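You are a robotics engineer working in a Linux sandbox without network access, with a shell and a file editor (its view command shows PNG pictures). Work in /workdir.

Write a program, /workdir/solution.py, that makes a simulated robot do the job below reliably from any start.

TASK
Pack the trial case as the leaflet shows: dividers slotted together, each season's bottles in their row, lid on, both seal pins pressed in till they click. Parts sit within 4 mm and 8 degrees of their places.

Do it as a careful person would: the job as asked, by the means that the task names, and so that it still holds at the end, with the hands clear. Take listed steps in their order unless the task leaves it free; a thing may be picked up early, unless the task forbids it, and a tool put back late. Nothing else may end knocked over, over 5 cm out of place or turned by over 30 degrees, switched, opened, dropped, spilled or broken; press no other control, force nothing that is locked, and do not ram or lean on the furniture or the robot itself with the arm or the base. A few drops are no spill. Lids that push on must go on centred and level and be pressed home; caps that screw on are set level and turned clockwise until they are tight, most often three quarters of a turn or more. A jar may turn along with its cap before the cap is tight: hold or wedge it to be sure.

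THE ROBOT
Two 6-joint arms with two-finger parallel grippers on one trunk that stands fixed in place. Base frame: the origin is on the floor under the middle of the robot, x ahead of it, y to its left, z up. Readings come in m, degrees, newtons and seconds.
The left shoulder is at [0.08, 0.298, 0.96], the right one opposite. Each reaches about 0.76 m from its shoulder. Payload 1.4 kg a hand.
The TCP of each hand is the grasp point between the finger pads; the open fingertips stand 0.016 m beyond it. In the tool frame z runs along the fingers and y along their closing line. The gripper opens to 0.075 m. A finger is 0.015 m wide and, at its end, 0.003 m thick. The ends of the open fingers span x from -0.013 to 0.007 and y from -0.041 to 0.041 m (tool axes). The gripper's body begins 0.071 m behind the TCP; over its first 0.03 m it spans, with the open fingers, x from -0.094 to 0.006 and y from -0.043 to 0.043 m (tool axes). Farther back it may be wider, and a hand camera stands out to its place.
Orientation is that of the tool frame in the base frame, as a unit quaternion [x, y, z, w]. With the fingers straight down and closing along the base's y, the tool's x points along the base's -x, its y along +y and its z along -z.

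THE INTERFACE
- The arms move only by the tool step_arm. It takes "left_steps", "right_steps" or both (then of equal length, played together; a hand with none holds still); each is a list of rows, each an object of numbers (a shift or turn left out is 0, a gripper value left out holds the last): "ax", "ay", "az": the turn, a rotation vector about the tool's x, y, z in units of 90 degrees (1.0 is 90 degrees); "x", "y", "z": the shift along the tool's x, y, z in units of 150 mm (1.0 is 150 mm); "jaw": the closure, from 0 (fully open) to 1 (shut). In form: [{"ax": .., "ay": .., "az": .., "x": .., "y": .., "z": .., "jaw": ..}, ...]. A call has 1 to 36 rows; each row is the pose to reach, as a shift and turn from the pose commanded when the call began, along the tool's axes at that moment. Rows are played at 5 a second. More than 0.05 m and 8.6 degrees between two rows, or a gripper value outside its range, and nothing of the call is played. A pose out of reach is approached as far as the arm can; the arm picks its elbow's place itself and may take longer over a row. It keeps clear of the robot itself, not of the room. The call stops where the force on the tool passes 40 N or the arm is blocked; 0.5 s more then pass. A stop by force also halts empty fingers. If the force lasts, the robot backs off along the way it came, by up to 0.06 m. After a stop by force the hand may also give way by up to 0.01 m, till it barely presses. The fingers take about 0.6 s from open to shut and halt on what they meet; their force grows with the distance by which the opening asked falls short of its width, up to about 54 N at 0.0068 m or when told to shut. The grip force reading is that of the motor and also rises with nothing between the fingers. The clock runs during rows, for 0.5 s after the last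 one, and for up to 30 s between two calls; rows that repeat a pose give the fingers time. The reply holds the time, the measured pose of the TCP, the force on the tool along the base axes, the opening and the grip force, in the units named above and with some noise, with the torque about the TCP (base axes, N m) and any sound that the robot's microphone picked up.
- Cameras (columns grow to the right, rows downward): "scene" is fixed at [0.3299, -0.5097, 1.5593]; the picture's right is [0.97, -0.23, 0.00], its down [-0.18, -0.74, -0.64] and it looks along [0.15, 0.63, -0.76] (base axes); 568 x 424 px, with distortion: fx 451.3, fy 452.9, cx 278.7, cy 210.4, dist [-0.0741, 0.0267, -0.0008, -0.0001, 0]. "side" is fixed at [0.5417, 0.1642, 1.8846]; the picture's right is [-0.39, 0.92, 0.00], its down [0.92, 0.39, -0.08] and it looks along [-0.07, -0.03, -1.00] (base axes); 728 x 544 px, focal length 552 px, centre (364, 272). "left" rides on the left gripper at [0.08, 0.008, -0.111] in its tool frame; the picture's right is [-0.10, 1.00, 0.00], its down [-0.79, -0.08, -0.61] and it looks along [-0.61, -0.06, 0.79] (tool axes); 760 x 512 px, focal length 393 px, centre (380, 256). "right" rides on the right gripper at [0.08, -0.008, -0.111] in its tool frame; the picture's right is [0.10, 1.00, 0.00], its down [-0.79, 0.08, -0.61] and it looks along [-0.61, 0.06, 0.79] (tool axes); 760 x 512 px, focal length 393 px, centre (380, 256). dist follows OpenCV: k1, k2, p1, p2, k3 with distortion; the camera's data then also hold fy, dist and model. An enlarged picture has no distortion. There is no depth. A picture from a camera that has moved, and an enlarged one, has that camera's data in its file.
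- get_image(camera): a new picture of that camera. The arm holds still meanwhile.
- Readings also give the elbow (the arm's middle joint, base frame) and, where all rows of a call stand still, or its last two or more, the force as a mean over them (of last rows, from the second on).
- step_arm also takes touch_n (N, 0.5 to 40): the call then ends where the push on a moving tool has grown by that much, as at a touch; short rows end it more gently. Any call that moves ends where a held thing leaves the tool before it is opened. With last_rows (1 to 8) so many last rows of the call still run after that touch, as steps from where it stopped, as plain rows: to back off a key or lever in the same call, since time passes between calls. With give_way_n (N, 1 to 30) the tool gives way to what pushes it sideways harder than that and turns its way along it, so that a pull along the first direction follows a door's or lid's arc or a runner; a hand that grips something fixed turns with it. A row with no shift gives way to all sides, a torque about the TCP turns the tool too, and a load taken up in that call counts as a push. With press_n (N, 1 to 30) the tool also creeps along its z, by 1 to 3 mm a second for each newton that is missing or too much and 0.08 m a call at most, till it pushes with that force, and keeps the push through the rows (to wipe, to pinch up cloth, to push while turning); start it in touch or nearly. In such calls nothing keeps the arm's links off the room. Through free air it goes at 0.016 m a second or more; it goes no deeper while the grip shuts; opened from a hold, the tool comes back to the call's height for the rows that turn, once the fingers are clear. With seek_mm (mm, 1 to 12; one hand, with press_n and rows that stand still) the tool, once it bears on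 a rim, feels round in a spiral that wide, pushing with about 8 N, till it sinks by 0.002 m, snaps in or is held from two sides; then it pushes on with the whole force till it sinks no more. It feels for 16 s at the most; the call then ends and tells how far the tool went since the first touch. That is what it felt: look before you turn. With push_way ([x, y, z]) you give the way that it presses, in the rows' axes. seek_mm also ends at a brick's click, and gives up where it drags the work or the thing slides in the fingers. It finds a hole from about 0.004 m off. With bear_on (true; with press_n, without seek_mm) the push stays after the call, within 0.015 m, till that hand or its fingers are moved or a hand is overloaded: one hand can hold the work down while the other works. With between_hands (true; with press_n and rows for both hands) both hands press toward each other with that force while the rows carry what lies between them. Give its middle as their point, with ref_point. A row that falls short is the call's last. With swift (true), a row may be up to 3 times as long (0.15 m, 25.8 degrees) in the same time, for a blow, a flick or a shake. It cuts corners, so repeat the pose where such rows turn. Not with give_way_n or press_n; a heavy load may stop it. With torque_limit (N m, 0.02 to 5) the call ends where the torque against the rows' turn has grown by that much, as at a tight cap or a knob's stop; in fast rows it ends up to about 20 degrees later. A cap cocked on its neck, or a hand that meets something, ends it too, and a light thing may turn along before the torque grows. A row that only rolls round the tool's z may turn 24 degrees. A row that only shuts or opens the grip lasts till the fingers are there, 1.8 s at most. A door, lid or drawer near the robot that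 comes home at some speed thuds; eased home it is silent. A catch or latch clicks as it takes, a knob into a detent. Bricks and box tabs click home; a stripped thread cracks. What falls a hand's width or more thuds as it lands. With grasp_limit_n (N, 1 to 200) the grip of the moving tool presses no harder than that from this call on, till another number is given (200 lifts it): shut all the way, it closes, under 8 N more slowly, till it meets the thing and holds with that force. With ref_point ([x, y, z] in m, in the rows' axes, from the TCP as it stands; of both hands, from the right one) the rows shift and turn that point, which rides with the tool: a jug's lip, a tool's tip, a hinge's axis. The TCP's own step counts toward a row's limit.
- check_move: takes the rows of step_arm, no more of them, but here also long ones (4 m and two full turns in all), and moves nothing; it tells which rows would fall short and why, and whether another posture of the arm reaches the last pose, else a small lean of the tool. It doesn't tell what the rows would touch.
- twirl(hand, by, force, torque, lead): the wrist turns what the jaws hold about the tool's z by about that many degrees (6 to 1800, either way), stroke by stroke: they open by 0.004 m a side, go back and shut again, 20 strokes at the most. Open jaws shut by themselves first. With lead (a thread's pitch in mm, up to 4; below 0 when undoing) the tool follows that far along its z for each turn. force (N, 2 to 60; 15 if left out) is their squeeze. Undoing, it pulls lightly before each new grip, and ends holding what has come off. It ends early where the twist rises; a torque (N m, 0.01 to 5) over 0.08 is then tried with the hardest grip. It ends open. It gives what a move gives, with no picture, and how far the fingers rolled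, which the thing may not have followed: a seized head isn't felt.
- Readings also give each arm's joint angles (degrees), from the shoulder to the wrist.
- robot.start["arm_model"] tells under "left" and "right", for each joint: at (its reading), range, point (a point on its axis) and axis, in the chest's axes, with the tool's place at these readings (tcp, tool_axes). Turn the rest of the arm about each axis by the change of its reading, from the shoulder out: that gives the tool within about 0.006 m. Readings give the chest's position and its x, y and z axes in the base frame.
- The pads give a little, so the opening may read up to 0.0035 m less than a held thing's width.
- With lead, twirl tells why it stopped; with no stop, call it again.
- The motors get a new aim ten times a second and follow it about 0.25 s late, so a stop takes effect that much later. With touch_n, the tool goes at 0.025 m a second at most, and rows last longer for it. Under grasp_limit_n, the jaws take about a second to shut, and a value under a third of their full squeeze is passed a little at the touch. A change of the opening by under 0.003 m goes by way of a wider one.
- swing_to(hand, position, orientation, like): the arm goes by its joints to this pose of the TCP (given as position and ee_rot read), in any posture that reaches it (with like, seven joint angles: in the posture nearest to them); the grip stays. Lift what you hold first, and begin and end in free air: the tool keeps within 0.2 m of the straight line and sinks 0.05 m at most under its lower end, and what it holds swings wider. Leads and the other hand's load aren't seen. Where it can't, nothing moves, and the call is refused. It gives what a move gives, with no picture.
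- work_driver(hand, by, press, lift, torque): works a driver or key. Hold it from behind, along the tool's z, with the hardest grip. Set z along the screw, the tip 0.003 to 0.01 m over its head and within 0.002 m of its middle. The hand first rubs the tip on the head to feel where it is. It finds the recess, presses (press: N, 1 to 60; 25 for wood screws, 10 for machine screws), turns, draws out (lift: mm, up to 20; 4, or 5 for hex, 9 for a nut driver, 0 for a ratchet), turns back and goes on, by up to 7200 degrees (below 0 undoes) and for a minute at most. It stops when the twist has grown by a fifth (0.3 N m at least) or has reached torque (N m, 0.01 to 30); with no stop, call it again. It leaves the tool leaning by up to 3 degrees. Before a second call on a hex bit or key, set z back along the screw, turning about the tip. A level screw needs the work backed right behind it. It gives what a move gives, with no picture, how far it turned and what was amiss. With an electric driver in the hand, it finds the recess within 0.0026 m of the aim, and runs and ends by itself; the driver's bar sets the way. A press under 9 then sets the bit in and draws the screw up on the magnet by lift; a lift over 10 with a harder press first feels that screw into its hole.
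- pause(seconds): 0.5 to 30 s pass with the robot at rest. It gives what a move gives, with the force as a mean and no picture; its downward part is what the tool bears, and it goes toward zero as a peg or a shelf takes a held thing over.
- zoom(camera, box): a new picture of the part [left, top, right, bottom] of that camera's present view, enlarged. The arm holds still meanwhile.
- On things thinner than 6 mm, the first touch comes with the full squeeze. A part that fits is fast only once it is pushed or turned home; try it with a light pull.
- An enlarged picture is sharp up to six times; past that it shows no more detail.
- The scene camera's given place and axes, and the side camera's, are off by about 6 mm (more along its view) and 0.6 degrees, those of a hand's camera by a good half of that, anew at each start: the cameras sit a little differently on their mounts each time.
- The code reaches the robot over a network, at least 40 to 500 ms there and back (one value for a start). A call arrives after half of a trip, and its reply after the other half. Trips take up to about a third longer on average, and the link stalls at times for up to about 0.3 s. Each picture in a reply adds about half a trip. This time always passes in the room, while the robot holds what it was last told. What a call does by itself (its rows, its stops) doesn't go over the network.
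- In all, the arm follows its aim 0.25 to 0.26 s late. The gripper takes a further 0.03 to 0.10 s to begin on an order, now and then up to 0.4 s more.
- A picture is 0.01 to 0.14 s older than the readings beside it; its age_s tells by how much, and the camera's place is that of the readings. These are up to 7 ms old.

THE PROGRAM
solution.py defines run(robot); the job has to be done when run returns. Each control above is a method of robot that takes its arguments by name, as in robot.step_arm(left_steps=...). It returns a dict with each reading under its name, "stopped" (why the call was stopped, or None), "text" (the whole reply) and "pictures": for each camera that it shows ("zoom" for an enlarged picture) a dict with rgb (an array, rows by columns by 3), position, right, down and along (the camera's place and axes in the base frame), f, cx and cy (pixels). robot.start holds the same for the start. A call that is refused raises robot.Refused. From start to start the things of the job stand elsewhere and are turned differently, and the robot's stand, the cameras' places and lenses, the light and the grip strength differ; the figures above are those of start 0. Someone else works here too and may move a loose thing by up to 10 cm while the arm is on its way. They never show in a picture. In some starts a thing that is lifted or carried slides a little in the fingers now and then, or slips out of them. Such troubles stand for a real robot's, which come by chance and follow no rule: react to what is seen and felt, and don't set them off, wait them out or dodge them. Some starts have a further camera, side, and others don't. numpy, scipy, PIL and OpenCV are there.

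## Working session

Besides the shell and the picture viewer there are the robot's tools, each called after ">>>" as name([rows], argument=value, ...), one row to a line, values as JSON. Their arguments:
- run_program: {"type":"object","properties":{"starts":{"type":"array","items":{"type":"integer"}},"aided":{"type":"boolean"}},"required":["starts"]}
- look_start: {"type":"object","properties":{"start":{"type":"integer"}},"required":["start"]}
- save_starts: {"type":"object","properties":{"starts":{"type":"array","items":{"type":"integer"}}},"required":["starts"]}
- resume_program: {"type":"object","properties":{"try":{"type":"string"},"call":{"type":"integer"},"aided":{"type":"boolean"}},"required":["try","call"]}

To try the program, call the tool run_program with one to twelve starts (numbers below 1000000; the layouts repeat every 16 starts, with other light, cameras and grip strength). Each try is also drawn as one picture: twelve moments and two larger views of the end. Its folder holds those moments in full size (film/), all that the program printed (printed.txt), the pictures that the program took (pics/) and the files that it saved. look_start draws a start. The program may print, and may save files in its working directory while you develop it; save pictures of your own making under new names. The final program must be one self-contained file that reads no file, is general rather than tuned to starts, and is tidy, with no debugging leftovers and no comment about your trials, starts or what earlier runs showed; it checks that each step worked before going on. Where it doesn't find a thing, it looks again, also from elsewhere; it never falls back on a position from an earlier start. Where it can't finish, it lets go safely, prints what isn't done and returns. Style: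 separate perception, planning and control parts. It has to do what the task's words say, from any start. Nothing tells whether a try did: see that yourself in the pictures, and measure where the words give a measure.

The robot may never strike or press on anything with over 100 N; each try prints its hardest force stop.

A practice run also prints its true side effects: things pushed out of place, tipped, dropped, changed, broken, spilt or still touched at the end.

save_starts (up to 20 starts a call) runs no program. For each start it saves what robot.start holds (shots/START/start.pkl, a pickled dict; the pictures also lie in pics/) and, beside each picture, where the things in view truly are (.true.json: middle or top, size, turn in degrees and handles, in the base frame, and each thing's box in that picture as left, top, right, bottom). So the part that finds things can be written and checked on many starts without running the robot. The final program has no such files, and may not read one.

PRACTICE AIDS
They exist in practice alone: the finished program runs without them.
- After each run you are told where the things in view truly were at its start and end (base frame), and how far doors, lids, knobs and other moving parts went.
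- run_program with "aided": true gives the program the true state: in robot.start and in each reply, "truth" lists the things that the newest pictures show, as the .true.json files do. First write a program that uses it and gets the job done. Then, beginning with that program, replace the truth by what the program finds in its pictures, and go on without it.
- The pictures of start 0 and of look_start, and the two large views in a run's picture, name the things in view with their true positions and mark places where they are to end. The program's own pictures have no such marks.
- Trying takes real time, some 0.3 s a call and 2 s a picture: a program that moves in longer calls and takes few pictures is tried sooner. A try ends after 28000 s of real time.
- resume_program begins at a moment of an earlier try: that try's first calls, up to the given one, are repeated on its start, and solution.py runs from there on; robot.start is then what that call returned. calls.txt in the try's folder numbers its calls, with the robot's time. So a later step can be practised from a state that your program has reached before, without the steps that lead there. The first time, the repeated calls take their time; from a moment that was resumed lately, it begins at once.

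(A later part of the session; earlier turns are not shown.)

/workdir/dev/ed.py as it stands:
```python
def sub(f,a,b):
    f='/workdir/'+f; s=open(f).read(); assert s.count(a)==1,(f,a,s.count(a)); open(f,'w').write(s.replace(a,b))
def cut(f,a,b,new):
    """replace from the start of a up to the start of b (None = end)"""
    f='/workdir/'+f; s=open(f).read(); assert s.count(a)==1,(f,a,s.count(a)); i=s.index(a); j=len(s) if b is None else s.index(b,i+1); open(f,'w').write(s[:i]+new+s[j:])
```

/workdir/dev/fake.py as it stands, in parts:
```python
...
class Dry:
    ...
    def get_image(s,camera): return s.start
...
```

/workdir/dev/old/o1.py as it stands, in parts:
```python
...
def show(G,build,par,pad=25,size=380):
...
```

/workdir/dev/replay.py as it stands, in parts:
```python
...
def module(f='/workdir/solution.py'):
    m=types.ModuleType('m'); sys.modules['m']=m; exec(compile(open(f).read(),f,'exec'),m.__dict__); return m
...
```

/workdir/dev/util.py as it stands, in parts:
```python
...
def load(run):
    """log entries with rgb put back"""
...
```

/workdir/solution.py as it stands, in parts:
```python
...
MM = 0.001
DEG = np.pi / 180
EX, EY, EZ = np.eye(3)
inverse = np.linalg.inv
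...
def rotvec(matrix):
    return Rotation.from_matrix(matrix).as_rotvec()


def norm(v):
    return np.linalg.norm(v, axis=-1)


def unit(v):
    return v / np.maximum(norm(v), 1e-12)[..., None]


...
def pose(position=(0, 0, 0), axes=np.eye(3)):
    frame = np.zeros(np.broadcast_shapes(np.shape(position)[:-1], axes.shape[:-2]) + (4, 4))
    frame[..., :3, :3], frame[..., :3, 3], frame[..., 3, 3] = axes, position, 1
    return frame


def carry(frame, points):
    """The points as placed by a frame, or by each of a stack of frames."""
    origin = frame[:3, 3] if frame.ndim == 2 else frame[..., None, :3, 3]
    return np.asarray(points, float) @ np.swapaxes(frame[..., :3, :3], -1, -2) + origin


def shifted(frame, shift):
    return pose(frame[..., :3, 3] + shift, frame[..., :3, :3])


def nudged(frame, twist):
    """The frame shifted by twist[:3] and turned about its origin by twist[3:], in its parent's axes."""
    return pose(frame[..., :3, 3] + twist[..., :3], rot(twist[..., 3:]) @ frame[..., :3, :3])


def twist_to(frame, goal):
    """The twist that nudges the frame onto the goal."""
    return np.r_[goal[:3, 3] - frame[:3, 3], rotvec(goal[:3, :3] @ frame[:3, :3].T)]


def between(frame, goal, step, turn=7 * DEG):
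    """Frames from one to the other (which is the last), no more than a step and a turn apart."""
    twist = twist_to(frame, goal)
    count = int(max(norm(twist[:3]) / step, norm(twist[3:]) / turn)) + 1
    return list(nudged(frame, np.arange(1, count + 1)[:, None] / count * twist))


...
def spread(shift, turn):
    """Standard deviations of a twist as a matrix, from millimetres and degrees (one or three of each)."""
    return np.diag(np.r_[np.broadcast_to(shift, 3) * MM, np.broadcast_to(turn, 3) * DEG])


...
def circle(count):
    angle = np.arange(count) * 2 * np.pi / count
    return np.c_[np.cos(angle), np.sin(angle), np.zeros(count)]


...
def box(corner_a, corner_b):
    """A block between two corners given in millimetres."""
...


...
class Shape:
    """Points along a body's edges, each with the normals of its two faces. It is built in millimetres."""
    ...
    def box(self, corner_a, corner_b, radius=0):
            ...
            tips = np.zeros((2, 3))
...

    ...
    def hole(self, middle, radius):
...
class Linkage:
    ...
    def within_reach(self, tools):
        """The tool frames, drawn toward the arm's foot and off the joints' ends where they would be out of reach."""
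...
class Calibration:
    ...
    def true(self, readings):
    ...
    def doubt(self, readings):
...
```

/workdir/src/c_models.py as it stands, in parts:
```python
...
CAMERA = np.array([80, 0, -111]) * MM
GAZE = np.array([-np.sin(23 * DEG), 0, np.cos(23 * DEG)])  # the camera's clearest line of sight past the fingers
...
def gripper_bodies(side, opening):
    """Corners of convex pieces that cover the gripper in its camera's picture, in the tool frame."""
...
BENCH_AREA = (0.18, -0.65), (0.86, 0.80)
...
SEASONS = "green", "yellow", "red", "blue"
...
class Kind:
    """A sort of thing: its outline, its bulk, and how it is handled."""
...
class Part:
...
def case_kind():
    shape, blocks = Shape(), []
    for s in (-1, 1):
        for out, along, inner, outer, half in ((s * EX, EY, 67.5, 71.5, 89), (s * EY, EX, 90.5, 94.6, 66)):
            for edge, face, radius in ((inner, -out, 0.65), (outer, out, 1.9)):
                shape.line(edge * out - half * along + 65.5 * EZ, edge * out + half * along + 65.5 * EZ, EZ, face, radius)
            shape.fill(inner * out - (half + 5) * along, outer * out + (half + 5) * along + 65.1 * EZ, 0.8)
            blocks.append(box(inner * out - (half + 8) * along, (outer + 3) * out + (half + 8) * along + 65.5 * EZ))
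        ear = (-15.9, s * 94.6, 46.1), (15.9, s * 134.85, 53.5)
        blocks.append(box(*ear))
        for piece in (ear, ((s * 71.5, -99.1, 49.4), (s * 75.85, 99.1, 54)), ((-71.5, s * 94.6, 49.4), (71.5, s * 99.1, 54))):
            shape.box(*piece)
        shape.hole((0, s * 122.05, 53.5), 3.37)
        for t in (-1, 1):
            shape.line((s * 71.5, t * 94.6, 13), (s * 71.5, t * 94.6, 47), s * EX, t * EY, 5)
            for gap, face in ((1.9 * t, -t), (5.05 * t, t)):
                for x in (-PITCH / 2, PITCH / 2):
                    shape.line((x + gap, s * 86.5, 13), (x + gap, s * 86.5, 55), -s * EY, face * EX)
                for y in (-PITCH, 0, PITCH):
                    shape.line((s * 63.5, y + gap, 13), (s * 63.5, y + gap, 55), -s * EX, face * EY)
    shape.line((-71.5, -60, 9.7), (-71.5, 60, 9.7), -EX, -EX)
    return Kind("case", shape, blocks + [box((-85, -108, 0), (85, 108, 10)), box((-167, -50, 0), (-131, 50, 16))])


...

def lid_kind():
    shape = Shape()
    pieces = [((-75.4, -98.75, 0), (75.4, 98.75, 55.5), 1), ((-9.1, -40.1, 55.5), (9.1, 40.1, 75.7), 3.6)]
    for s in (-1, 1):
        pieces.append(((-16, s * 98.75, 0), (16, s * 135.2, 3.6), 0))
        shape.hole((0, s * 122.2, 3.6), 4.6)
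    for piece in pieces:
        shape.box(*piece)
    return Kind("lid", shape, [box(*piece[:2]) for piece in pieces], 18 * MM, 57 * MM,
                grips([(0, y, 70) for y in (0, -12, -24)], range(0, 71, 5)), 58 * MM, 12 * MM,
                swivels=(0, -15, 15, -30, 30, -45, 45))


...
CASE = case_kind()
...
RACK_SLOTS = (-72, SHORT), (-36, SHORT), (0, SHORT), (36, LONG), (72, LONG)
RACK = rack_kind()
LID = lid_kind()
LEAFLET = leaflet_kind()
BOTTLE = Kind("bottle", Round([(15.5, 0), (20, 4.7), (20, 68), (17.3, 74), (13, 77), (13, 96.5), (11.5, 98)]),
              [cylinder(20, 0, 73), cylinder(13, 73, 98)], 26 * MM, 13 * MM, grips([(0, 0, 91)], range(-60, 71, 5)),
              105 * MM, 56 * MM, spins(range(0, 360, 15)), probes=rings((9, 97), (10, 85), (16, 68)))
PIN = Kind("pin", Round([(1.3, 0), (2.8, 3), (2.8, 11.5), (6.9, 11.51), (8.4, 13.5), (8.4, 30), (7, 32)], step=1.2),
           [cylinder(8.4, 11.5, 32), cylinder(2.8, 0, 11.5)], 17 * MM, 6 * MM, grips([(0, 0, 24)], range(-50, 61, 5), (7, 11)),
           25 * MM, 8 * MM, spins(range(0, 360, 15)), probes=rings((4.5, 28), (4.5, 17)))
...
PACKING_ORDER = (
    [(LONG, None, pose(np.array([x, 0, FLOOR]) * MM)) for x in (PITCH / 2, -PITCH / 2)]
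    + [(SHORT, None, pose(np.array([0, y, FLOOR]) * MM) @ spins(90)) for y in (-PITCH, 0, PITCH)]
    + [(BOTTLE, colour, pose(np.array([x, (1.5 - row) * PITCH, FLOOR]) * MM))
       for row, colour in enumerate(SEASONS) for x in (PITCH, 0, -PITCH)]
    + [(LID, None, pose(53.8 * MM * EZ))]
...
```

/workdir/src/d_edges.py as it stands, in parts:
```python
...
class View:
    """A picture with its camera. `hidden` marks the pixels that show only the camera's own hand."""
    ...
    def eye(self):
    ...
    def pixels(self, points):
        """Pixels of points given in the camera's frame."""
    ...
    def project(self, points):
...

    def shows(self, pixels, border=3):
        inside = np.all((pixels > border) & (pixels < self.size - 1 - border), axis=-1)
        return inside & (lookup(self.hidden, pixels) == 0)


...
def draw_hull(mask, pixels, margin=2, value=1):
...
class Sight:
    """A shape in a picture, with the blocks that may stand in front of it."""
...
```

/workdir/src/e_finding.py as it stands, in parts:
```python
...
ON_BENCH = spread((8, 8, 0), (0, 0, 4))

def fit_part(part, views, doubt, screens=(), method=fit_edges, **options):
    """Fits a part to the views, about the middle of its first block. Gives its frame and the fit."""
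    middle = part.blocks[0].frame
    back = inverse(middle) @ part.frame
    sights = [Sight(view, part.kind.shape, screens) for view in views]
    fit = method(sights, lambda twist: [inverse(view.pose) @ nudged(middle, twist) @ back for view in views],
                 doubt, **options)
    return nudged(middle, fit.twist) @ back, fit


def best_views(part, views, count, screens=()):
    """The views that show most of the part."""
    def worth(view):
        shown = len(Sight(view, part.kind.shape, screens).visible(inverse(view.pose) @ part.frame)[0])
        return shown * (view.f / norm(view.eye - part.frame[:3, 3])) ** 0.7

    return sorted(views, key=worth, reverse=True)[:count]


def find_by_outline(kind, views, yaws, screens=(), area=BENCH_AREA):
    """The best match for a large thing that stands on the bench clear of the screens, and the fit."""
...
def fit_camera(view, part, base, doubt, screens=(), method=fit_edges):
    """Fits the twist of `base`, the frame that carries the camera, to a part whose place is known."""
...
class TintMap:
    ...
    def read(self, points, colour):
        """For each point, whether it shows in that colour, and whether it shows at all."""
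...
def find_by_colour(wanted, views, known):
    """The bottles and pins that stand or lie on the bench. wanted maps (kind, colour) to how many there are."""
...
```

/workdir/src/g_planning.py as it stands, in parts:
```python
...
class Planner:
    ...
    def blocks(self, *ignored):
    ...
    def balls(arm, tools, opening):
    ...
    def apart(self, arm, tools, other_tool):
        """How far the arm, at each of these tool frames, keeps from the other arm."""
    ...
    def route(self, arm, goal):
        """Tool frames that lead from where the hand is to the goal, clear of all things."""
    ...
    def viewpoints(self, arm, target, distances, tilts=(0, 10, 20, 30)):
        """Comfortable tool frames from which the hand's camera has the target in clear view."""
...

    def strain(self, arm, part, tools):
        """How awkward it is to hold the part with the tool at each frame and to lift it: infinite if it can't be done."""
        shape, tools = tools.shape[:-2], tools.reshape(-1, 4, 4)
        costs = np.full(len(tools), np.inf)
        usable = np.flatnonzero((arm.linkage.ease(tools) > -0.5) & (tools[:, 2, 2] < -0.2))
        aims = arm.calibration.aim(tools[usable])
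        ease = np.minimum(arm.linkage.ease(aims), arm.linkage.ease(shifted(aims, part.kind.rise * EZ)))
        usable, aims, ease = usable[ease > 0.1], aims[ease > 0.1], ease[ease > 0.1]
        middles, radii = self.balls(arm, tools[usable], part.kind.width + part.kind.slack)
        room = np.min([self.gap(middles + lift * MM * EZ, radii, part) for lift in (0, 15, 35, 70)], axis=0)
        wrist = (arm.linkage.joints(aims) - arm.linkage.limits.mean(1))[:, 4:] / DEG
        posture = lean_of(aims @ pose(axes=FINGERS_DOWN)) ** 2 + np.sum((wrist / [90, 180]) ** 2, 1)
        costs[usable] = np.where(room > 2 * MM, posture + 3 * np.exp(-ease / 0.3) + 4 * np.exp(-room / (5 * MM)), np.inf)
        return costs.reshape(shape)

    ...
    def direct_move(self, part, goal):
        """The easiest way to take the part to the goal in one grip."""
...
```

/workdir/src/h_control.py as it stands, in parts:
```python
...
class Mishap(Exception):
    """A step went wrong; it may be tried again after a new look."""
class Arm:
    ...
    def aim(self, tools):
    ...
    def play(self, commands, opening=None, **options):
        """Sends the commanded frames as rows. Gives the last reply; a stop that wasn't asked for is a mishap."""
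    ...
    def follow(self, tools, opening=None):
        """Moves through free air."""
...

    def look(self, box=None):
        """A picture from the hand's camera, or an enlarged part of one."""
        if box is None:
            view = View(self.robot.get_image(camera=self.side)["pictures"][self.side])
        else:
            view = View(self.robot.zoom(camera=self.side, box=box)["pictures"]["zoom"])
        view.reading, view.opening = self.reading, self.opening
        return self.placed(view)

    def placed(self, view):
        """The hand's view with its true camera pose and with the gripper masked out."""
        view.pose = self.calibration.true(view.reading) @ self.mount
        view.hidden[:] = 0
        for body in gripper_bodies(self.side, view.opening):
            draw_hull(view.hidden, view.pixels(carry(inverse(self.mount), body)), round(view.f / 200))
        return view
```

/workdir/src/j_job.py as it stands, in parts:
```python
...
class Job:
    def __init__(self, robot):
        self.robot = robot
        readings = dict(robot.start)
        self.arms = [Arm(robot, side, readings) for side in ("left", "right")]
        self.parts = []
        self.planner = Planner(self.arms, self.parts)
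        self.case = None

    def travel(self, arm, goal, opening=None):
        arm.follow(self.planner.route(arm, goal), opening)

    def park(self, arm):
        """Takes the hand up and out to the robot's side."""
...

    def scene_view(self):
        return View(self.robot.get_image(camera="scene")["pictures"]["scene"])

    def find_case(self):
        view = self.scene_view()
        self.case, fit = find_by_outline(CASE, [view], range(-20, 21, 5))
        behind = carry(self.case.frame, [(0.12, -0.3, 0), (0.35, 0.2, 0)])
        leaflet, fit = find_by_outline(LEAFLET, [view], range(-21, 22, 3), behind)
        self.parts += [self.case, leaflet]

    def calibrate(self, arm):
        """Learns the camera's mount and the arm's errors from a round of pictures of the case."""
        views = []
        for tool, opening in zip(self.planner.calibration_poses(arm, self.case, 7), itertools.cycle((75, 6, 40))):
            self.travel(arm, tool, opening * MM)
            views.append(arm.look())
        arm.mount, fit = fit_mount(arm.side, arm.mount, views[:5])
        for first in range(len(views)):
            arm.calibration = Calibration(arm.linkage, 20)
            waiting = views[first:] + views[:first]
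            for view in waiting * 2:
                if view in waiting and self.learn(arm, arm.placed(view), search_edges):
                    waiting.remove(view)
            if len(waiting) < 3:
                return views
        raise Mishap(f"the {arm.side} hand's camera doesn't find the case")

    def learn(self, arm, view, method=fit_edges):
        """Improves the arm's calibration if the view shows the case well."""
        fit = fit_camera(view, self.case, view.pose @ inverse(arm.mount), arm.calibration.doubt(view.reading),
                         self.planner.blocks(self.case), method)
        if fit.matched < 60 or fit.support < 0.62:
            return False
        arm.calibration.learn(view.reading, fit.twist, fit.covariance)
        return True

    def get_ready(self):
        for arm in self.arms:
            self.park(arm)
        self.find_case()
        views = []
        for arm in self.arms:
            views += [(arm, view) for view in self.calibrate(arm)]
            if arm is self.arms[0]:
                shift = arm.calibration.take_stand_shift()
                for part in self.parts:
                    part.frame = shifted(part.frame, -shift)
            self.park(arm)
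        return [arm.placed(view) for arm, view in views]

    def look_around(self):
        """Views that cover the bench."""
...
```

```bash
cd /workdir/dev && python3 - <<'E'
from ed import *
sub('src/c_models.py',''', box((-167, -50, 0), (-131, 50, 16))])''','''])''')
sub('src/c_models.py','''def lid_kind():''','''def holder_kind():
    """The wooden block with two holes for the pins."""
    shape = Shape(3)
    body = (-18, -50, 0), (18, 50, 18)
    shape.box(*body)
    for y in (-28, 28):
        shape.hole((0, y, 18), 3.4)
    return Kind("pin holder", shape, [box(*body)])


def lid_kind():''')
sub('src/c_models.py','''LID = lid_kind()''','''HOLDER = holder_kind()
LID = lid_kind()''')
cut('src/e_finding.py','def fit_part(','def best_views','''def fit_part(part, views, doubt, screens=(), method=fit_edges, pivot=None, **options):
    """Fits a part to the views. The doubt is about the pivot frame, else about its middle. Gives its frame and the fit."""
    if pivot is None:
        pivot = pose(part.blocks[0].frame[:3, 3])

    def placed(twist):
        return pivot @ nudged(np.eye(4), twist) @ inverse(pivot) @ part.frame

    sights = [Sight(view, part.kind.shape, screens) for view in views]
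    fit = method(sights, lambda twist: [inverse(view.pose) @ placed(twist) for view in views], doubt, **options)
    return placed(fit.twist), fit


''')
sub('src/h_control.py','''    def look(self''','''    def head_for(self, tool, step=10 * MM, **options):
        """Goes straight for the frame, allowing for how far the arm now rests off its command."""
        goal = self.linkage.within_reach(nudged(self.command, twist_to(self.reading, self.aim(tool))))
        return self.play(between(self.command, goal, step, 3 * DEG) + [goal], **options)

    def settle(self, tool, tolerance=MM):
        """Brings the hand onto the frame, in spite of the joints' friction."""
        for _ in range(5):
            miss = twist_to(self.tool, tool)
            if norm(miss[:3]) + 0.08 * norm(miss[3:]) < tolerance:
                break
            self.head_for(tool)

    def lower(self, tool, force):
        """Goes down to the frame, or till something bears the hand. Gives the height that is left."""
        self.head_for(tool, 5 * MM, touch_n=force)
        return self.tool[2, 3] - tool[2, 3]

    def set_fingers(self, opening):
        self.play([self.command] * 2, opening)

    def look(self''')
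sub('src/g_planning.py','''    def strain(self''','''    def side_view(self, arm, target):
        """A tool frame from which the arm sees the target past the other hand, and across that hand's line of sight."""
        holder = self.other(arm)
        tools = np.concatenate([arm.tool[None], self.viewpoints(arm, target, (0.26, 0.32, 0.4), (10, 20, 30, 40))])
        sights = carry(tools, [CAMERA])[:, 0] - target
        middles, radii = self.balls(holder, holder.tool, holder.opening)
        bulk = middles[radii > 0] - target
        blocked = (norm(np.cross(unit(sights)[:, None], bulk)) < radii[radii > 0] + 0.03) & (sights @ bulk.T > 0)
        costs = (3 * norm(sights) + 3 * blocked.any(1) + 2 * np.abs(unit(sights)[:, 2] - 0.6)
                 - 1.5 * np.sqrt(np.abs(unit(sights) @ holder.tool[:3, 1]))
                 + 20 * (1 + np.sum(unit(sights) * (tools[:, :3, :3] @ GAZE), 1))
                 + 100 * np.maximum(0.08 - self.apart(arm, tools, holder.tool), 0))
        costs[0] -= 0.25
        return tools[np.argmin(costs)]

    def strain(self''')
cut('src/j_job.py','    def scene_view','    def calibrate','''    def scene_view(self):
        view = View(self.robot.get_image(camera="scene")["pictures"]["scene"])
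        view.pose = self.scene_pose
        return view

    def find_case(self):
        view = View(self.robot.start["pictures"]["scene"])
        self.case, fit = find_by_outline(CASE, [view], range(-20, 21, 5))
        behind = carry(self.case.frame, [(0.12, -0.3, 0), (0.35, 0.2, 0)])
        leaflet, fit = find_by_outline(LEAFLET, [view], range(-21, 22, 3), area=behind)
        self.parts += [self.case, leaflet]

''')
sub('src/j_job.py','''        self.case = None
''','''        self.case = None
        self.scene_pose = View(robot.start["pictures"]["scene"]).pose
''')
sub('src/j_job.py','''                    part.frame = shifted(part.frame, -shift)
''','''                    part.frame = shifted(part.frame, -shift)
                self.scene_pose = shifted(self.scene_pose, -shift)
''')
sub('src/j_job.py','''        arm.follow(self.planner.route(arm, goal), opening)''','''        if not np.allclose(arm.tool, goal):
            arm.follow(self.planner.route(arm, goal), opening)''')
sub('src/j_job.py','''        fit = fit_camera(view, self.case, view.pose @ inverse(arm.mount), arm.calibration.doubt(view.reading),
                         self.planner.blocks(self.case), method)''','''        tool = view.pose @ inverse(arm.mount)
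        fit = fit_camera(view, self.case, tool, arm.calibration.doubt(view.reading), self.planner.blocks(self.case), method)''')
sub('src/j_job.py','''fit.covariance)
        return True''','''fit.covariance)
        view.pose = nudged(tool, fit.twist) @ arm.mount
        return True''')
s=open('/workdir/src/j_job.py').read()+'''
    def first(self, kind):
        return next(part for part in self.parts if part.kind is kind)

    def survey(self, earlier):
        views = self.look_around()
        scene = self.scene_view()
        fit = fit_camera(scene, self.case, scene.pose, spread(7, 0.6), method=search_edges)
        scene.pose = self.scene_pose = nudged(scene.pose, fit.twist)
        leaflet = self.first(LEAFLET)
        leaflet.frame, _ = fit_part(leaflet, best_views(leaflet, views + [scene], 4), ON_BENCH, method=search_edges)
        front = carry(self.case.frame, [(-0.2, -0.05, 0), (-0.1, 0.05, 0)])
        for kind, yaws, area in ((RACK, range(-10, 11, 5), BENCH_AREA), (LID, range(0, 180, 7), BENCH_AREA),
                                 (HOLDER, range(-10, 11, 5), front)):
            part, fit = find_by_outline(kind, views + [scene], yaws, self.planner.blocks(), area)
            self.parts.append(part)
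        self.parts += [Part(kind, self.first(RACK).frame @ pose((x * MM, 0, 6 * MM))) for x, kind in RACK_SLOTS]
        wanted = {**{(BOTTLE, colour): 3 for colour in SEASONS}, (PIN, "orange"): 2}
        self.parts += find_by_colour(wanted, earlier + views, self.parts)

    def look(self, arm):
        """A picture from the hand's camera, with the other hand masked out."""
        view, other = arm.look(), self.planner.other(arm)
        for body in gripper_bodies(other.side, other.opening):
            view.hide(carry(other.tool, body))
        for middle, radius in zip(*self.planner.balls(other, other.tool, other.opening)):
            if radius:
                view.hide(middle + radius * circle(8) @ view.pose[:3, :3].T)
        return view

    def pick(self, move, part):
        arm, kind = move.arm, part.kind
        self.travel(arm, shifted(part.frame @ move.approach, 45 * MM * EZ), kind.width + kind.slack)
        view = self.look(arm)
        frame, fit = fit_part(part, [view], spread((5, 5, 1), (0.5, 0.5, 2)), self.planner.blocks(part), search_edges)
        if fit.support < 0.5:
            raise Mishap(f"the {kind.name} isn't where it was")
        part.frame = frame
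        tool = part.frame @ move.approach
        arm.settle(shifted(tool, 24 * MM * EZ), 2 * MM)
        arm.settle(tool, 1.5 * MM)
        arm.set_fingers(0)
        if not kind.width - 4 * MM < arm.opening < kind.width + 2 * MM:
            raise Mishap(f"the fingers missed the {kind.name}")
        arm.load, arm.hold = part, move.hold
        arm.head_for(shifted(arm.tool, 30 * MM * EZ))

    def sight_load(self, arm):
        """Measures how the part lies in the hand, against the case."""
        part, other = arm.load, self.planner.other(arm)
        viewers = [arm]
        if part.kind is not BOTTLE:
            self.travel(other, self.planner.side_view(other, part.frame[:3, 3]))
            viewers.append(other)
        views = [self.look(viewer) for viewer in viewers]
        for viewer, view in zip(viewers, views):
            self.learn(viewer, view)
        frame, fit = fit_part(part, views, spread((3, 1, 3), (1, 4, 1)), self.planner.blocks(part), search_edges, arm.tool)
        if fit.support < 0.4:
            raise Mishap(f"the {part.kind.name} doesn't show in the hand")
        part.frame, arm.hold = frame, inverse(arm.tool) @ frame

    def place(self, move, part):
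        arm, kind = move.arm, part.kind

        def tool(height):
            return shifted(move.goal, height * EZ) @ inverse(arm.hold)

        self.travel(arm, tool(kind.rise + 5 * MM))
        self.sight_load(arm)
        arm.settle(tool(kind.rise), 2 * MM)
        arm.settle(tool(kind.mouth + 3 * MM))
        left = arm.lower(tool(0), 15)
        if left > 4 * MM:
            left = arm.lower(tool(0), 15)
        if left > 6 * MM:
            raise Mishap(f"the {kind.name} doesn't go in")
        arm.load = None
        arm.set_fingers(kind.width + min(kind.slack, 14 * MM))
        part.frame, part.packed = move.goal, True
        arm.head_for(shifted(arm.tool, 40 * MM * EZ))

    def pack(self, kind, colour, place):
        options = [(self.planner.direct_move(part, self.case.frame @ place), part) for part in self.parts
                   if part.kind is kind and part.colour == colour and not part.packed]
        move, part = min(options, key=lambda option: option[0].cost)
        if not np.isfinite(move.cost):
            raise Mishap(f"the {kind.name} is out of reach")
        other = self.planner.other(move.arm)
        ends = np.array([part.frame @ move.approach, move.goal @ inverse(move.hold)])
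        if self.planner.apart(move.arm, np.r_[ends, shifted(ends, 0.12 * EZ)], other.tool).min() < 0.07:
            self.park(other)
        self.pick(move, part)
        self.place(move, part)
'''
open('/workdir/src/j_job.py','w').write(s)
sub('src/d_edges.py','''    def shows(self''','''    def hide(self, points):
        if carry(inverse(self.pose), points)[:, 2].min() > 0.01:
            draw_hull(self.hidden, self.project(points), round(self.f / 200))

    def shows(self''')
sub('src/h_control.py','''        view.pose = self.calibration.true(view.reading) @ self.mount
''','''        tool = self.calibration.true(view.reading)
        view.pose = tool @ self.mount
''')
sub('src/h_control.py','''draw_hull(view.hidden, view.pixels(carry(inverse(self.mount), body)), round(view.f / 200))''','''view.hide(carry(tool, body))''')
E
cat > rec.py <<'E'
import pickle, time, functools, traceback, io, base64, zlib
np.set_printoptions(precision=1,suppress=True,linewidth=220)
U=np.diag(spread(1,1))
TRACE=[]; REC=[None]; MARKS={}; FITS=[]; JOB=[None]
def note(*a):
    r=REC[0]; TRACE.append(f"[{len(r.log)-1+r.base} {r.clock:.0f}s] "+' '.join(str(round(x,2)) if isinstance(x,float) else str(x) for x in a))
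class Rec:
    def __init__(s,robot):
        s._r=robot; s.log=[]; s.base=0; s.start=robot.start; s.Refused=robot.Refused; s.clock=0; s._add('start',{},robot.start); REC[0]=s
    def _add(s,n,k,r):
        d={a:b for a,b in r.items() if a!='pictures'}; s.clock=r.get('clock',s.clock)
        for c,p in r.get('pictures',{}).items(): p['id']=(len(s.log),c)
        d['pictures']={c:{a:b for a,b in p.items() if a!='rgb'} for c,p in r.get('pictures',{}).items()}
        s.log.append((n,k,d))
    def __getattr__(s,n):
        f=getattr(s._r,n)
        def g(**k):
            r=f(**k); s._add(n,k,r)
            if r.get('stopped'): note('STOP',r['stopped'])
            for a in r:
                if 'sound' in a or 'heard' in a: note('SOUND',r[a])
            return r
        return g
    def save(s):
        pickle.dump(s.log,open('log.pkl','wb')); pickle.dump((MARKS,FITS),open('marks.pkl','wb')); open('trace.txt','w').write('\n'.join(TRACE)+'\n')
def freeze(job):
    names={id(v):k for k,v in globals().items() if isinstance(v,Kind) or isinstance(v,type) and v.__module__==Kind.__module__}; names[id(job.robot)]='ROBOT'
    class P(pickle.Pickler):
        def persistent_id(s,o): return names.get(id(o))
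        def reducer_override(s,o): return (object.__new__,(type(o),),o.__dict__) if id(type(o)) in names else NotImplemented
    for k in ('pictures','truth'): job.arms[0].readings.pop(k,None)
    b=io.BytesIO(); P(b).dump(job); return zlib.compress(b.getvalue())
def thaw(blob,robot):
    class Q(pickle.Unpickler):
        def persistent_load(s,k): return robot if k=='ROBOT' else globals()[k]
    return Q(io.BytesIO(zlib.decompress(blob))).load()
def mark(job,name):
    r=REC[0]; MARKS[name]=(len(r.log)-1+r.base,freeze(job)); note('MARK',name)
def spy(owner,name,show=None,before=None):
    old=owner[name] if isinstance(owner,dict) else getattr(owner,name)
    def new(*a,**k):
        if before: before(*a,**k)
        r=old(*a,**k)
        if show: show(r,*a,**k)
        return r
    owner.__setitem__(name,new) if isinstance(owner,dict) else setattr(owner,name,new)
def fs(f): return f"{f.twist/U} sup {f.support:.2f} n {f.shown}"
def rel(T): T=inverse(JOB[0].case.frame)@T; return np.r_[T[:3,3]/MM,rotvec(T[:3,:3])/DEG]
def desc(T):
    R=T[:3,:3]; hd=np.cross(R[:,1],EZ); return f"h{np.degrees(np.arctan2(hd[1],hd[0])):.0f} t{np.degrees(np.arctan2(R[:,2]@unit(hd),-R[2,2])):.0f}"
def caller(): return [f.name for f in traceback.extract_stack(limit=8) if f.name not in('new','<lambda>','caller','on_fit','<listcomp>')][-1]
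def on_fit(r,part,views,*a,**k):
    c=caller()
    if c not in('best_rest','find_by_outline'):
        note('fit',len(FITS),c,part.kind.name,fs(r[1]),'at',rel(r[0])); FITS.append((part.kind.name,r[0],[(v.id,v.pose) for v in views],JOB[0].case.frame))
spy(View,'__init__',lambda r,v,p:setattr(v,'id',p.get('id')))
spy(Job,'__init__',lambda r,j,*a:JOB.__setitem__(0,j))
spy(Mishap,'__init__',before=lambda e,*a:note('MISHAP',*a))
spy(globals(),'fit_part',on_fit)
spy(globals(),'fit_camera',lambda r,*a,**k:note('cam',a[0].id[1],fs(r)))
spy(globals(),'fit_mount',lambda r,*a,**k:note('mount',a[0],fs(r[1])))
spy(globals(),'find_by_outline',lambda r,*a,**k:note('outline',a[0].name,r[0].frame[:3,3]/MM,rotvec(r[0].frame[:3,:3])/DEG,fs(r[1])))
spy(globals(),'find_by_colour',lambda r,*a,**k:note('colour',*[f"{p.colour}{rel(p.frame)[:3].round().astype(int)}" for p in r]))
spy(Arm,'head_for',lambda r,a,T,*x,**k:note(' go',caller(),a.side,'miss',twist_to(T,a.tool)/U,'lag',twist_to(a.command,a.reading)[:3]/MM,'F',np.array(a.read('wrist_force')),k or ''))
spy(Arm,'set_fingers',lambda r,a,o,*x,**k:note(' fingers',o/MM,a.opening/MM,a.read('finger_force')))
spy(Job,'pick',before=lambda j,m,p:note('PICK',p.kind.name,p.colour,m.arm.side,m.cost,rel(p.frame)[:3],desc(p.frame@m.approach),'->',rel(m.goal)[:3],desc(m.goal@inverse(m.hold))))
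def run(robot):
    robot=Rec(robot); t=time.time(); c=time.process_time()
    try: main(robot)
    except Exception: note(traceback.format_exc()); print(traceback.format_exc()[-300:])
    finally: note('real',time.time()-t,'cpu',time.process_time()-c); robot.save()
def resumed(robot):
    robot.base,blob=STATE; job=JOB[0]=thaw(base64.b64decode(blob),robot); return job
STATE=None
E
cat > e5.py <<'E'
def main(robot):
    if STATE: job=resumed(robot)
    else: job=Job(robot); job.survey(job.get_ready())
    for i in range(sum(p.packed for p in job.parts),LAST):
        mark(job,i); job.pack(*PACKING_ORDER[i])
    mark(job,LAST)
LAST=20
E
cat > resume.py <<'E'
"""resume.py run mark [python line]: appends the job state of that mark to solution.py"""
import sys,pickle,base64,glob
run=glob.glob(f'/workdir/runs/{sys.argv[1]}')[0]; M=pickle.load(open(run+'/marks.pkl','rb'))[0]; k=sys.argv[2]
n,b=M[int(k) if k.isdigit() else k]
open('/workdir/solution.py','a').write(f"\nSTATE=({n},{base64.b64encode(b)!r})\n"+'\n'.join(sys.argv[3:])+'\n'); print(run,'call',n)
E
./build.sh dev/rec.py dev/e5.py; cat > t7.py <<'E'
from replay import *
import fake
m=module(); r=m.Rec(fake.Dry(0)); j=m.Job(r); j.find_case(); b=m.freeze(j); k=m.thaw(b,r); print(len(b),k.case.kind is m.CASE,k.planner.parts is k.parts,k.arms[0].robot is r,m.TRACE)
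E
python3 t7.py
```

```text
7086 True True True ['[0 0s] outline case [529.3 208.9 740. ] [0.  0.  0.2] [ 0. -0.  0.  0.  0.  0.] sup 0.76 n 829', '[0 0s] outline leaflet [773.3 109.2 740. ] [0.  0.  4.6] [-0.  -0.1  0.   0.   0.  -0. ] sup 0.84 n 180']
```

>>> run_program(starts=[4,0,12], aided=true)

```text
start 4: the program ran to its end; ended at 767 s after 422 calls; force stops 0; side effects: none; picture: runs/010_start4/film.png
truly, at the start (base frame, m): long divider middle [0.393, 0.44, 0.774], turned -90.0 degrees; long divider middle [0.429, 0.44, 0.774], turned -90.0 degrees; short divider middle [0.285, 0.44, 0.774], turned -90.0 degrees; short divider middle [0.321, 0.44, 0.774], turned -90.0 degrees; short divider middle [0.357, 0.44, 0.774], turned -90.0 degrees; spring feed bottle middle [0.501, -0.064, 0.789], turned -108.0 degrees; spring feed bottle middle [0.282, -0.165, 0.789], turned 119.0 degrees; spring feed bottle middle [0.453, -0.186, 0.789], turned -89.0 degrees; summer feed bottle middle [0.574, -0.051, 0.789], turned -27.0 degrees; summer feed bottle middle [0.269, -0.356, 0.789], turned -157.0 degrees; summer feed bottle middle [0.386, -0.136, 0.789], turned -166.0 degrees; autumn feed bottle middle [0.373, -0.216, 0.789], turned -167.0 degrees; autumn feed bottle middle [0.455, -0.28, 0.789], turned 156.0 degrees; autumn feed bottle middle [0.288, -0.06, 0.789], turned 118.0 degrees; winter feed bottle middle [0.549, 0.062, 0.789], turned 34.0 degrees; winter feed bottle middle [0.628, -0.199, 0.789], turned 102.0 degrees
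truly, at the end (base frame, m): long divider middle [0.454, 0.15, 0.772], turned 90.0 degrees; long divider middle [0.408, 0.15, 0.772], turned 90.0 degrees; short divider middle [0.431, 0.105, 0.772], turned -180.0 degrees; short divider middle [0.431, 0.15, 0.772], turned -180.0 degrees; short divider middle [0.431, 0.196, 0.772], turned 180.0 degrees; spring feed bottle middle [0.43, 0.221, 0.793], turned -92.0 degrees; spring feed bottle middle [0.478, 0.22, 0.793], turned 164.0 degrees; summer feed bottle middle [0.429, 0.172, 0.793], turned -10.0 degrees; summer feed bottle middle [0.383, 0.174, 0.793], turned -37.0 degrees; summer feed bottle middle [0.478, 0.172, 0.793], turned 165.0 degrees; autumn feed bottle middle [0.386, 0.129, 0.793], turned -137.0 degrees; autumn feed bottle middle [0.431, 0.128, 0.793], turned -159.0 degrees; autumn feed bottle middle [0.478, 0.127, 0.793], turned 118.0 degrees; winter feed bottle middle [0.386, 0.08, 0.793], turned 4.0 degrees; winter feed bottle middle [0.432, 0.083, 0.793], turned 133.0 degrees; winter feed bottle middle [0.478, 0.081, 0.793], turned -49.0 degrees
^^^^^^^^^^^^^^^^^^^^^^^^^^^^^^^^^^^^^^^^^^^^^
  File "solution.py", line 1209, in play
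    raise Mishap(f"the {self.side} arm stopped: {reply['stopped']}")
<run_path>.Mishap: the left arm stopped: stopped in row 8 (left hand): the held thing left the tool; the commanded pose is now the measured one

start 0: the program ran to its end; ended at 434 s after 220 calls; force stops 0; side effects: trial spring0 is still touched; picture: runs/010_start0/film.png
truly, at the start (base frame, m): long divider middle [0.493, 0.49, 0.774], turned -90.0 degrees; long divider middle [0.529, 0.49, 0.774], turned -90.0 degrees; short divider middle [0.385, 0.49, 0.774], turned -90.0 degrees; short divider middle [0.421, 0.49, 0.774], turned -90.0 degrees; short divider middle [0.457, 0.49, 0.774], turned -90.0 degrees; spring feed bottle middle [0.698, 0.146, 0.789], turned 110.0 degrees; spring feed bottle middle [0.347, -0.034, 0.789], turned 94.0 degrees; spring feed bottle middle [0.413, 0.107, 0.789], turned -147.0 degrees; summer feed bottle middle [0.6, -0.257, 0.789], turned 162.0 degrees; summer feed bottle middle [0.51, -0.019, 0.789], turned -108.0 degrees; summer feed bottle middle [0.333, -0.167, 0.789], turned -94.0 degrees; autumn feed bottle middle [0.464, -0.163, 0.789], turned -9.0 degrees; autumn feed bottle middle [0.409, 0.002, 0.789], turned 98.0 degrees; autumn feed bottle middle [0.628, 0.01, 0.789], turned -15.0 degrees; winter feed bottle middle [0.576, -0.141, 0.789], turned -46.0 degrees; winter feed bottle middle [0.337, 0.099, 0.789], turned -119.0 degrees
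truly, at the end (base frame, m): long divider middle [0.554, 0.199, 0.772], turned 90.0 degrees; long divider middle [0.508, 0.199, 0.772], turned 90.0 degrees; short divider middle [0.531, 0.154, 0.772], turned -180.0 degrees; short divider middle [0.531, 0.2, 0.772], turned -180.0 degrees; short divider middle [0.531, 0.246, 0.772], turned -180.0 degrees; spring feed bottle middle [0.498, 0.27, 0.832], turned 117.0 degrees; spring feed bottle middle [0.533, 0.269, 0.794], turned 136.0 degrees; spring feed bottle middle [0.576, 0.269, 0.793], turned -117.0 degrees; summer feed bottle middle [0.6, -0.257, 0.789], turned 162.0 degrees; summer feed bottle middle [0.51, -0.019, 0.789], turned -108.0 degrees; summer feed bottle middle [0.333, -0.167, 0.789], turned -94.0 degrees; autumn feed bottle middle [0.464, -0.163, 0.789], turned -9.0 degrees; autumn feed bottle middle [0.409, 0.002, 0.789], turned 98.0 degrees; autumn feed bottle middle [0.628, 0.01, 0.789], turned -15.0 degrees; winter feed bottle middle [0.576, -0.141, 0.789], turned -46.0 degrees; winter feed bottle middle [0.337, 0.099, 0.789], turned -119.0 degrees
ack(*PACKING_ORDER[i])
                 ~~~~~~~~^^^^^^^^^^^^^^^^^^^
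  File "solution.py", line 1445, in pack
    self.place(move, part)
    ~~~~~~~~~~^^^^^^^^^^^^
  File "solution.py", line 1428, in place
    raise Mishap(f"the {kind.name} doesn't go in")
<run_path>.Mishap: the bottle doesn't go in

start 12: the program ran to its end; ended at 302 s after 121 calls; force stops 0; side effects: trial cross1 is still touched; trial cross1 does not stay where it was left; picture: runs/010_start12/film.png
truly, at the start (base frame, m): long divider middle [0.443, 0.44, 0.774], turned -90.0 degrees; long divider middle [0.479, 0.44, 0.774], turned -90.0 degrees; short divider middle [0.335, 0.44, 0.774], turned -90.0 degrees; short divider middle [0.371, 0.44, 0.774], turned -90.0 degrees; short divider middle [0.407, 0.44, 0.774], turned -90.0 degrees; spring feed bottle middle [0.619, 0.132, 0.789], turned -31.0 degrees; spring feed bottle middle [0.582, -0.038, 0.789], turned 146.0 degrees; spring feed bottle middle [0.353, -0.026, 0.789], turned 47.0 degrees; summer feed bottle middle [0.462, -0.033, 0.789], turned -16.0 degrees; summer feed bottle middle [0.325, -0.117, 0.789], turned -100.0 degrees; summer feed bottle middle [0.366, -0.209, 0.789], turned -78.0 degrees; autumn feed bottle middle [0.277, -0.293, 0.789], turned -27.0 degrees; autumn feed bottle middle [0.515, -0.283, 0.789], turned 123.0 degrees; autumn feed bottle middle [0.283, 0.039, 0.789], turned 79.0 degrees; winter feed bottle middle [0.397, -0.116, 0.789], turned -16.0 degrees; winter feed bottle middle [0.428, -0.341, 0.789], turned -97.0 degrees
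truly, at the end (base frame, m): long divider middle [0.503, 0.151, 0.772], turned 90.0 degrees; long divider middle [0.457, 0.15, 0.772], turned 90.0 degrees; short divider middle [0.48, 0.105, 0.772], turned -180.0 degrees; short divider middle [0.479, 0.151, 0.799], turned -179.0 degrees; short divider middle [0.407, 0.44, 0.774], turned -90.0 degrees; spring feed bottle middle [0.619, 0.132, 0.789], turned -31.0 degrees; spring feed bottle middle [0.582, -0.038, 0.789], turned 146.0 degrees; spring feed bottle middle [0.353, -0.026, 0.789], turned 47.0 degrees; summer feed bottle middle [0.462, -0.033, 0.789], turned -16.0 degrees; summer feed bottle middle [0.325, -0.117, 0.789], turned -100.0 degrees; summer feed bottle middle [0.366, -0.209, 0.789], turned -78.0 degrees; autumn feed bottle middle [0.277, -0.293, 0.789], turned -27.0 degrees; autumn feed bottle middle [0.515, -0.283, 0.789], turned 123.0 degrees; autumn feed bottle middle [0.283, 0.039, 0.789], turned 79.0 degrees; winter feed bottle middle [0.397, -0.116, 0.789], turned -16.0 degrees; winter feed bottle middle [0.428, -0.341, 0.789], turned -97.0 degrees
CKING_ORDER[i])
                 ~~~~~~~~^^^^^^^^^^^^^^^^^^^
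  File "solution.py", line 1445, in pack
    self.place(move, part)
    ~~~~~~~~~~^^^^^^^^^^^^
  File "solution.py", line 1428, in place
    raise Mishap(f"the {kind.name} doesn't go in")
<run_path>.Mishap: the short divider doesn't go in
```

```bash
cd /workdir && sed -n '/MARK 0/,/MARK 1$/p' runs/010_start12/trace.txt | cut -c1-210; sed -n '/MARK 3/,$p' runs/010_start12/trace.txt | cut -c1-210 | grep -v '^  '; tail -1 runs/010_start4/trace.txt
```

```text
[51 116s] MARK 0
[51 116s] PICK long divider None left 0.52 [-38.  289.7   6. ] h90 t0 -> [23.   0.   4.5] h-90 t0
[53 149s] fit 1 pick long divider [ 1.7  1.7  0.3 -0.  -0.7 -0.5] sup 0.90 n 212 at [-36.  291.4   6.3  -0.   -0.7  -0. ]
[54 152s]  go settle left miss [-0.3 -1.3 -0.   0.2 -0.2  0.2] lag [ 0.8 -0.6  2.2] F [ 0.  -0.3  0.4] 
[55 154s]  go settle left miss [ 0.8  0.1  0.6 -0.1  0.2  0.1] lag [ 1.7 -0.5  2.6] F [-0.1 -0.6  0. ] 
[56 155s]  fingers 0.0 1.9 53.8
[57 157s]  go pick left miss [-1.9 -0.5 -5.5 -0.3  0.7  0. ] lag [-1.3 -1.1 -3.3] F [ 0.7  0.4 -1.3] 
[61 170s] cam left [-0.9  0.9 -0.1 -0.   0.2  0.1] sup 0.82 n 497
[61 170s] cam right [-0.5  0.4  0.2  0.1  0.   0.2] sup 0.80 n 695
[61 170s] fit 2 sight_load long divider [ 0.3 -1.2  2.4  1.4 -0.7  0.2] sup 0.88 n 338 at [ 19.6  -0.6  77.7   2.1   1.1 179.8]
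[62 172s]  go settle left miss [ 0.7  0.4 -0.8  0.1  0.2 -0.2] lag [-0.3  0.1 -0.7] F [ 2.5 -0.6 -0.3] 
[63 174s]  go settle left miss [ 0.1  0.4  0.1 -0.1  0.   0.1] lag [-0.3  0.5 -0.8] F [ 1.3 -0.9 -0.8] 
[64 177s]  go lower left miss [-0.5  0.2  3.4 -0.1  0.1  0.1] lag [-0.8  0.7  2.6] F [ 5.2 -2.3  0. ] {'touch_n': 15}
[65 179s]  fingers 17.0 16.9 0.0
[66 181s]  go place left miss [-0.9 -0.  -3.5 -0.   0.1  0. ] lag [-2.   0.7 -4.3] F [-0.2 -0.1 -0.2] 
[66 181s] MARK 1
[107 273s] MARK 3
[107 273s] PICK short divider None left 1.2 [-110.   289.1    6. ] h90 t5 -> [0.  0.  4.5] h-0 t5
[109 278s] fit 7 pick short divider [ 2.4  0.2  0.4 -0.   0.1 -0.7] sup 0.94 n 144 at [-107.6  289.3    6.4   -0.     0.1   -0.2]
[110 281s]  go settle left miss [-0.1  0.5 -0.3  0.1 -0.1  0.5] lag [4.4 0.8 0.1] F [-0.2 -0.9  1.3] 
[111 282s]  go settle left miss [-0.6 -0.5 -1.5  0.1  0.4  0. ] lag [ 3.9  0.2 -1.5] F [-4.9 -1.   0.6] 
[112 284s]  go settle left miss [-0.1 -0.1 -1.  -0.2 -0.   0.1] lag [ 3.8  0.1 -2.6] F [-0.4 -0.3  1. ] 
[113 285s]  fingers 0.0 2.1 53.9
[114 287s]  go pick left miss [-1.4 -0.4 -2.2 -0.2  0.2  0.1] lag [ 2.3 -0.4 -4.9] F [-0.4  1.  -0.2] 
[117 292s] cam left [-0.1  1.   0.5  0.1 -0.  -0. ] sup 0.80 n 362
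[117 292s] cam right [-0.6 -0.2  0.1 -0.   0.1 -0.1] sup 0.78 n 542
[117 292s] fit 8 sight_load short divider [-1.1  0.5 -1.   0.7 -1.1  0.8] sup 0.92 n 272 at [  5.5  -0.9  79.9   0.5  -1.5 -90.7]
[118 295s]  go settle left miss [ 0.4  1.  -0.1 -0.1  0.1 -0.3] lag [ 3.8  0.4 -1.2] F [-1.3  0.   0.5] 
[119 296s]  go settle left miss [ 0.5  0.1  0.4 -0.   0.   0.2] lag [ 4.2  0.6 -0.9] F [-0.1  1.4 -0.5] 
[120 299s] STOP stopped in row 10 (left hand): the force on the tool changed by as much as was asked; the commanded pose now lies on the row's line, as far along as the tool got
[120 299s]  go lower left miss [-4.1 -0.4 32.8  0.1  0.6 -0.3] lag [0. 0. 0.] F [-2.3  0.7  0.3] {'touch_n': 15}
[121 302s]  go lower left miss [-3.5  0.3 24.9 -0.1  0.6 -0. ] lag [-3.8  0.4 24.8] F [-2.4  1.   8.4] {'touch_n': 15}
[121 302s] MISHAP the short divider doesn't go in
[121 302s] Traceback (most recent call last):
<run_path>.Mishap: the short divider doesn't go in

[121 302s] real 347.79 cpu 57.04
[422 766s] real 914.82 cpu 80.36
```

```bash
cd /workdir && sed -n '/MARK 7/,$p' runs/010_start0/trace.txt | cut -c1-210 | grep -v '^  '; sed -n '/MARK 17/,$p' runs/010_start4/trace.txt | cut -c1-210 | grep -v '^  '
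```

```text
[194 396s] MARK 7
[194 396s] PICK bottle green left 2.74 [167.2 -53.9   0. ] h-15 t55 -> [-46.   69.    4.5] h0 t55
[196 400s] fit 15 pick bottle [ 2.  -0.2  0.2  0.2 -0.   0. ] sup 0.67 n 62 at [169.3 -53.9   0.2   0.2  -0.   -0.1]
[197 402s]  go settle left miss [-1.  -0.3  1.9 -0.1 -0.1 -0. ] lag [1.1 1.  4.9] F [-0.1  0.9  1.3] 
[198 403s]  go settle left miss [-1.3  0.  -1.2  0.   0.2  0. ] lag [-0.2  1.1  3.4] F [-1.3  0.5  1. ] 
[199 404s]  go settle left miss [ 0.2 -0.3 -1.1 -0.1  0.2 -0. ] lag [0.  0.8 2.1] F [-2.9  0.2  0.6] 
[200 406s]  go settle left miss [-0.3  0.3  1.7  0.3 -0.4 -0.3] lag [-0.3  1.2  3.5] F [0.3 0.3 1.1] 
[201 407s]  go settle left miss [-0.6 -0.6 -1.9 -0.1  0.  -0.3] lag [-0.9  0.7  1.4] F [-2.   0.6  0.9] 
[202 408s]  go settle left miss [ 0.2 -0.5 -1.1  0.   0.1  0.3] lag [-0.6  0.3  0. ] F [-1.5  1.   0.5] 
[203 409s]  go settle left miss [ 0.3  1.2 -0.7 -0.   0.1  0.1] lag [-0.3  1.6 -0.9] F [ 4.2 -1.9 -1.3] 
[204 410s]  go settle left miss [-0.1 -1.3 -0.8  0.1  0.  -0.1] lag [-0.4  0.4 -1.9] F [-0.7  0.2 -0.6] 
[205 411s]  fingers 0.0 24.8 54.2
[206 413s]  go pick left miss [ -6.9   2.3 -17.3   0.5   2.5   0.1] lag [ -7.3   2.7 -19.1] F [ 6.3 -1.6 -3.2] 
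[208 416s] cam left [-0.9 -0.5 -0.6 -0.1  0.3 -0.3] sup 0.77 n 74
[208 416s] fit 16 sight_load bottle [-0.2 -0.4 -0.9 -0.3  2.4  0.5] sup 0.71 n 67 at [-59.3  70.7 108.   -2.8   4.2 -90.3]
[209 418s]  go settle left miss [-1.4 -0.1 -4.2 -0.1  0.2  0.2] lag [-1.3 -0.1 -4.3] F [ 1.2 -0.3 -0.5] 
[210 419s]  go settle left miss [-0.2 -0.  -1.8 -0.1  0.2  0.2] lag [-1.5 -0.1 -6.3] F [ 0.6 -0.4 -1.8] 
[211 420s]  go settle left miss [ 0.8 -0.7  2.5  0.  -0.4 -0.2] lag [-0.6 -0.8 -3.9] F [ 0.6 -0.8 -1.5] 
[212 422s]  go settle left miss [ 0.1 -0.4  1.7 -0.1 -0.3 -0.1] lag [-0.4 -1.2 -2.3] F [ 1.3  0.3 -0.7] 
[213 423s]  go settle left miss [-1.   0.5  0.5  0.1  0.1  0.3] lag [-1.3 -0.7 -2. ] F [-0.5  0.1 -1.3] 
[214 424s]  go settle left miss [ 1.2 -0.1  2.5 -0.2 -0.   0.1] lag [-0.1 -0.8  0.4] F [ 0.   0.2 -0.5] 
[215 426s]  go settle left miss [ 0.2 -0.5 -1.1  0.  -0.  -0. ] lag [ 0.2 -1.3 -0.9] F [-4.1 -0.4 -0.4] 
[216 427s]  go settle left miss [-0.1  0.4 -1.  -0.  -0.   0.1] lag [ 0.2 -0.8 -2.1] F [ 0.   0.2 -2. ] 
[217 428s]  go settle left miss [-0.6 -0.3 -1.3  0.1  0.1 -0.2] lag [-0.3 -1.1 -3.6] F [ 0.3 -0.5 -2.4] 
[218 429s]  go settle left miss [-0.4  0.2 -1.   0.2  0.4 -0.1] lag [-0.6 -0.9 -4.6] F [-0.9 -0.8 -1.9] 
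[219 432s]  go lower left miss [29.9  1.2 49.1 -0.3 -9.9  0.6] lag [30.6  0.1 43.8] F [-2.1  0.5  6.9] {'touch_n': 15}
[220 434s] STOP stopped in row 7 (left hand): the force on the tool changed by as much as was asked; the commanded pose now lies on the row's line, as far along as the tool got
[220 434s]  go lower left miss [28.1  0.4 33.1 -0.1 -8.1  0.5] lag [0. 0. 0.] F [ 0.8 -0.4 -1.1] {'touch_n': 15}
[220 434s] MISHAP the bottle doesn't go in
[220 434s] Traceback (most recent call last):
<run_path>.Mishap: the bottle doesn't go in

[220 434s] real 510.47 cpu 64.9
[414 753s] MARK 17
[414 753s] PICK lid None left 2.55 [208.9 414.4   0. ] h18 t45 -> [ 0.   0.  53.8] h-90 t45
[416 758s] fit 35 pick lid [ 4.5 -0.  -3.6 -0.   0.3  0.5] sup 0.90 n 161 at [213.2 414.4  -3.6   0.3   0.2 108.5]
[417 759s]  go settle left miss [ 0.6 -1.  -0.1 -0.1  0.  -0.1] lag [ 5.1 -5.1  3.4] F [-1.3 -0.9  0.4] 
[418 761s]  go settle left miss [ 1.4 -0.   2.2  0.  -0.2 -0.1] lag [ 6.6 -5.1  5.6] F [-8.9 -3.9  0.2] 
[419 762s]  go settle left miss [ 0.7 -0.5  0.3  0.  -0.2 -0.1] lag [ 7.3 -5.6  6. ] F [3.6 2.5 1.7] 
[420 763s]  fingers 0.0 17.5 59.7
[421 764s]  go pick left miss [ -9.1  -4.8 -20.9  -1.2   2.6   0.1] lag [ -3.4 -10.7 -15.8] F [-6.8 -2.5 -2.1] 
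[422 766s] STOP stopped in row 8 (left hand): the held thing left the tool; the commanded pose is now the measured one
[422 766s] MISHAP the left arm stopped: stopped in row 8 (left hand): the held thing left the tool; the commanded pose is now the measured one
[422 766s] Traceback (most recent call last):
<run_path>.Mishap: the left arm stopped: stopped in row 8 (left hand): the held thing left the tool; the commanded pose is now the measured one

[422 766s] real 914.82 cpu 80.36
```

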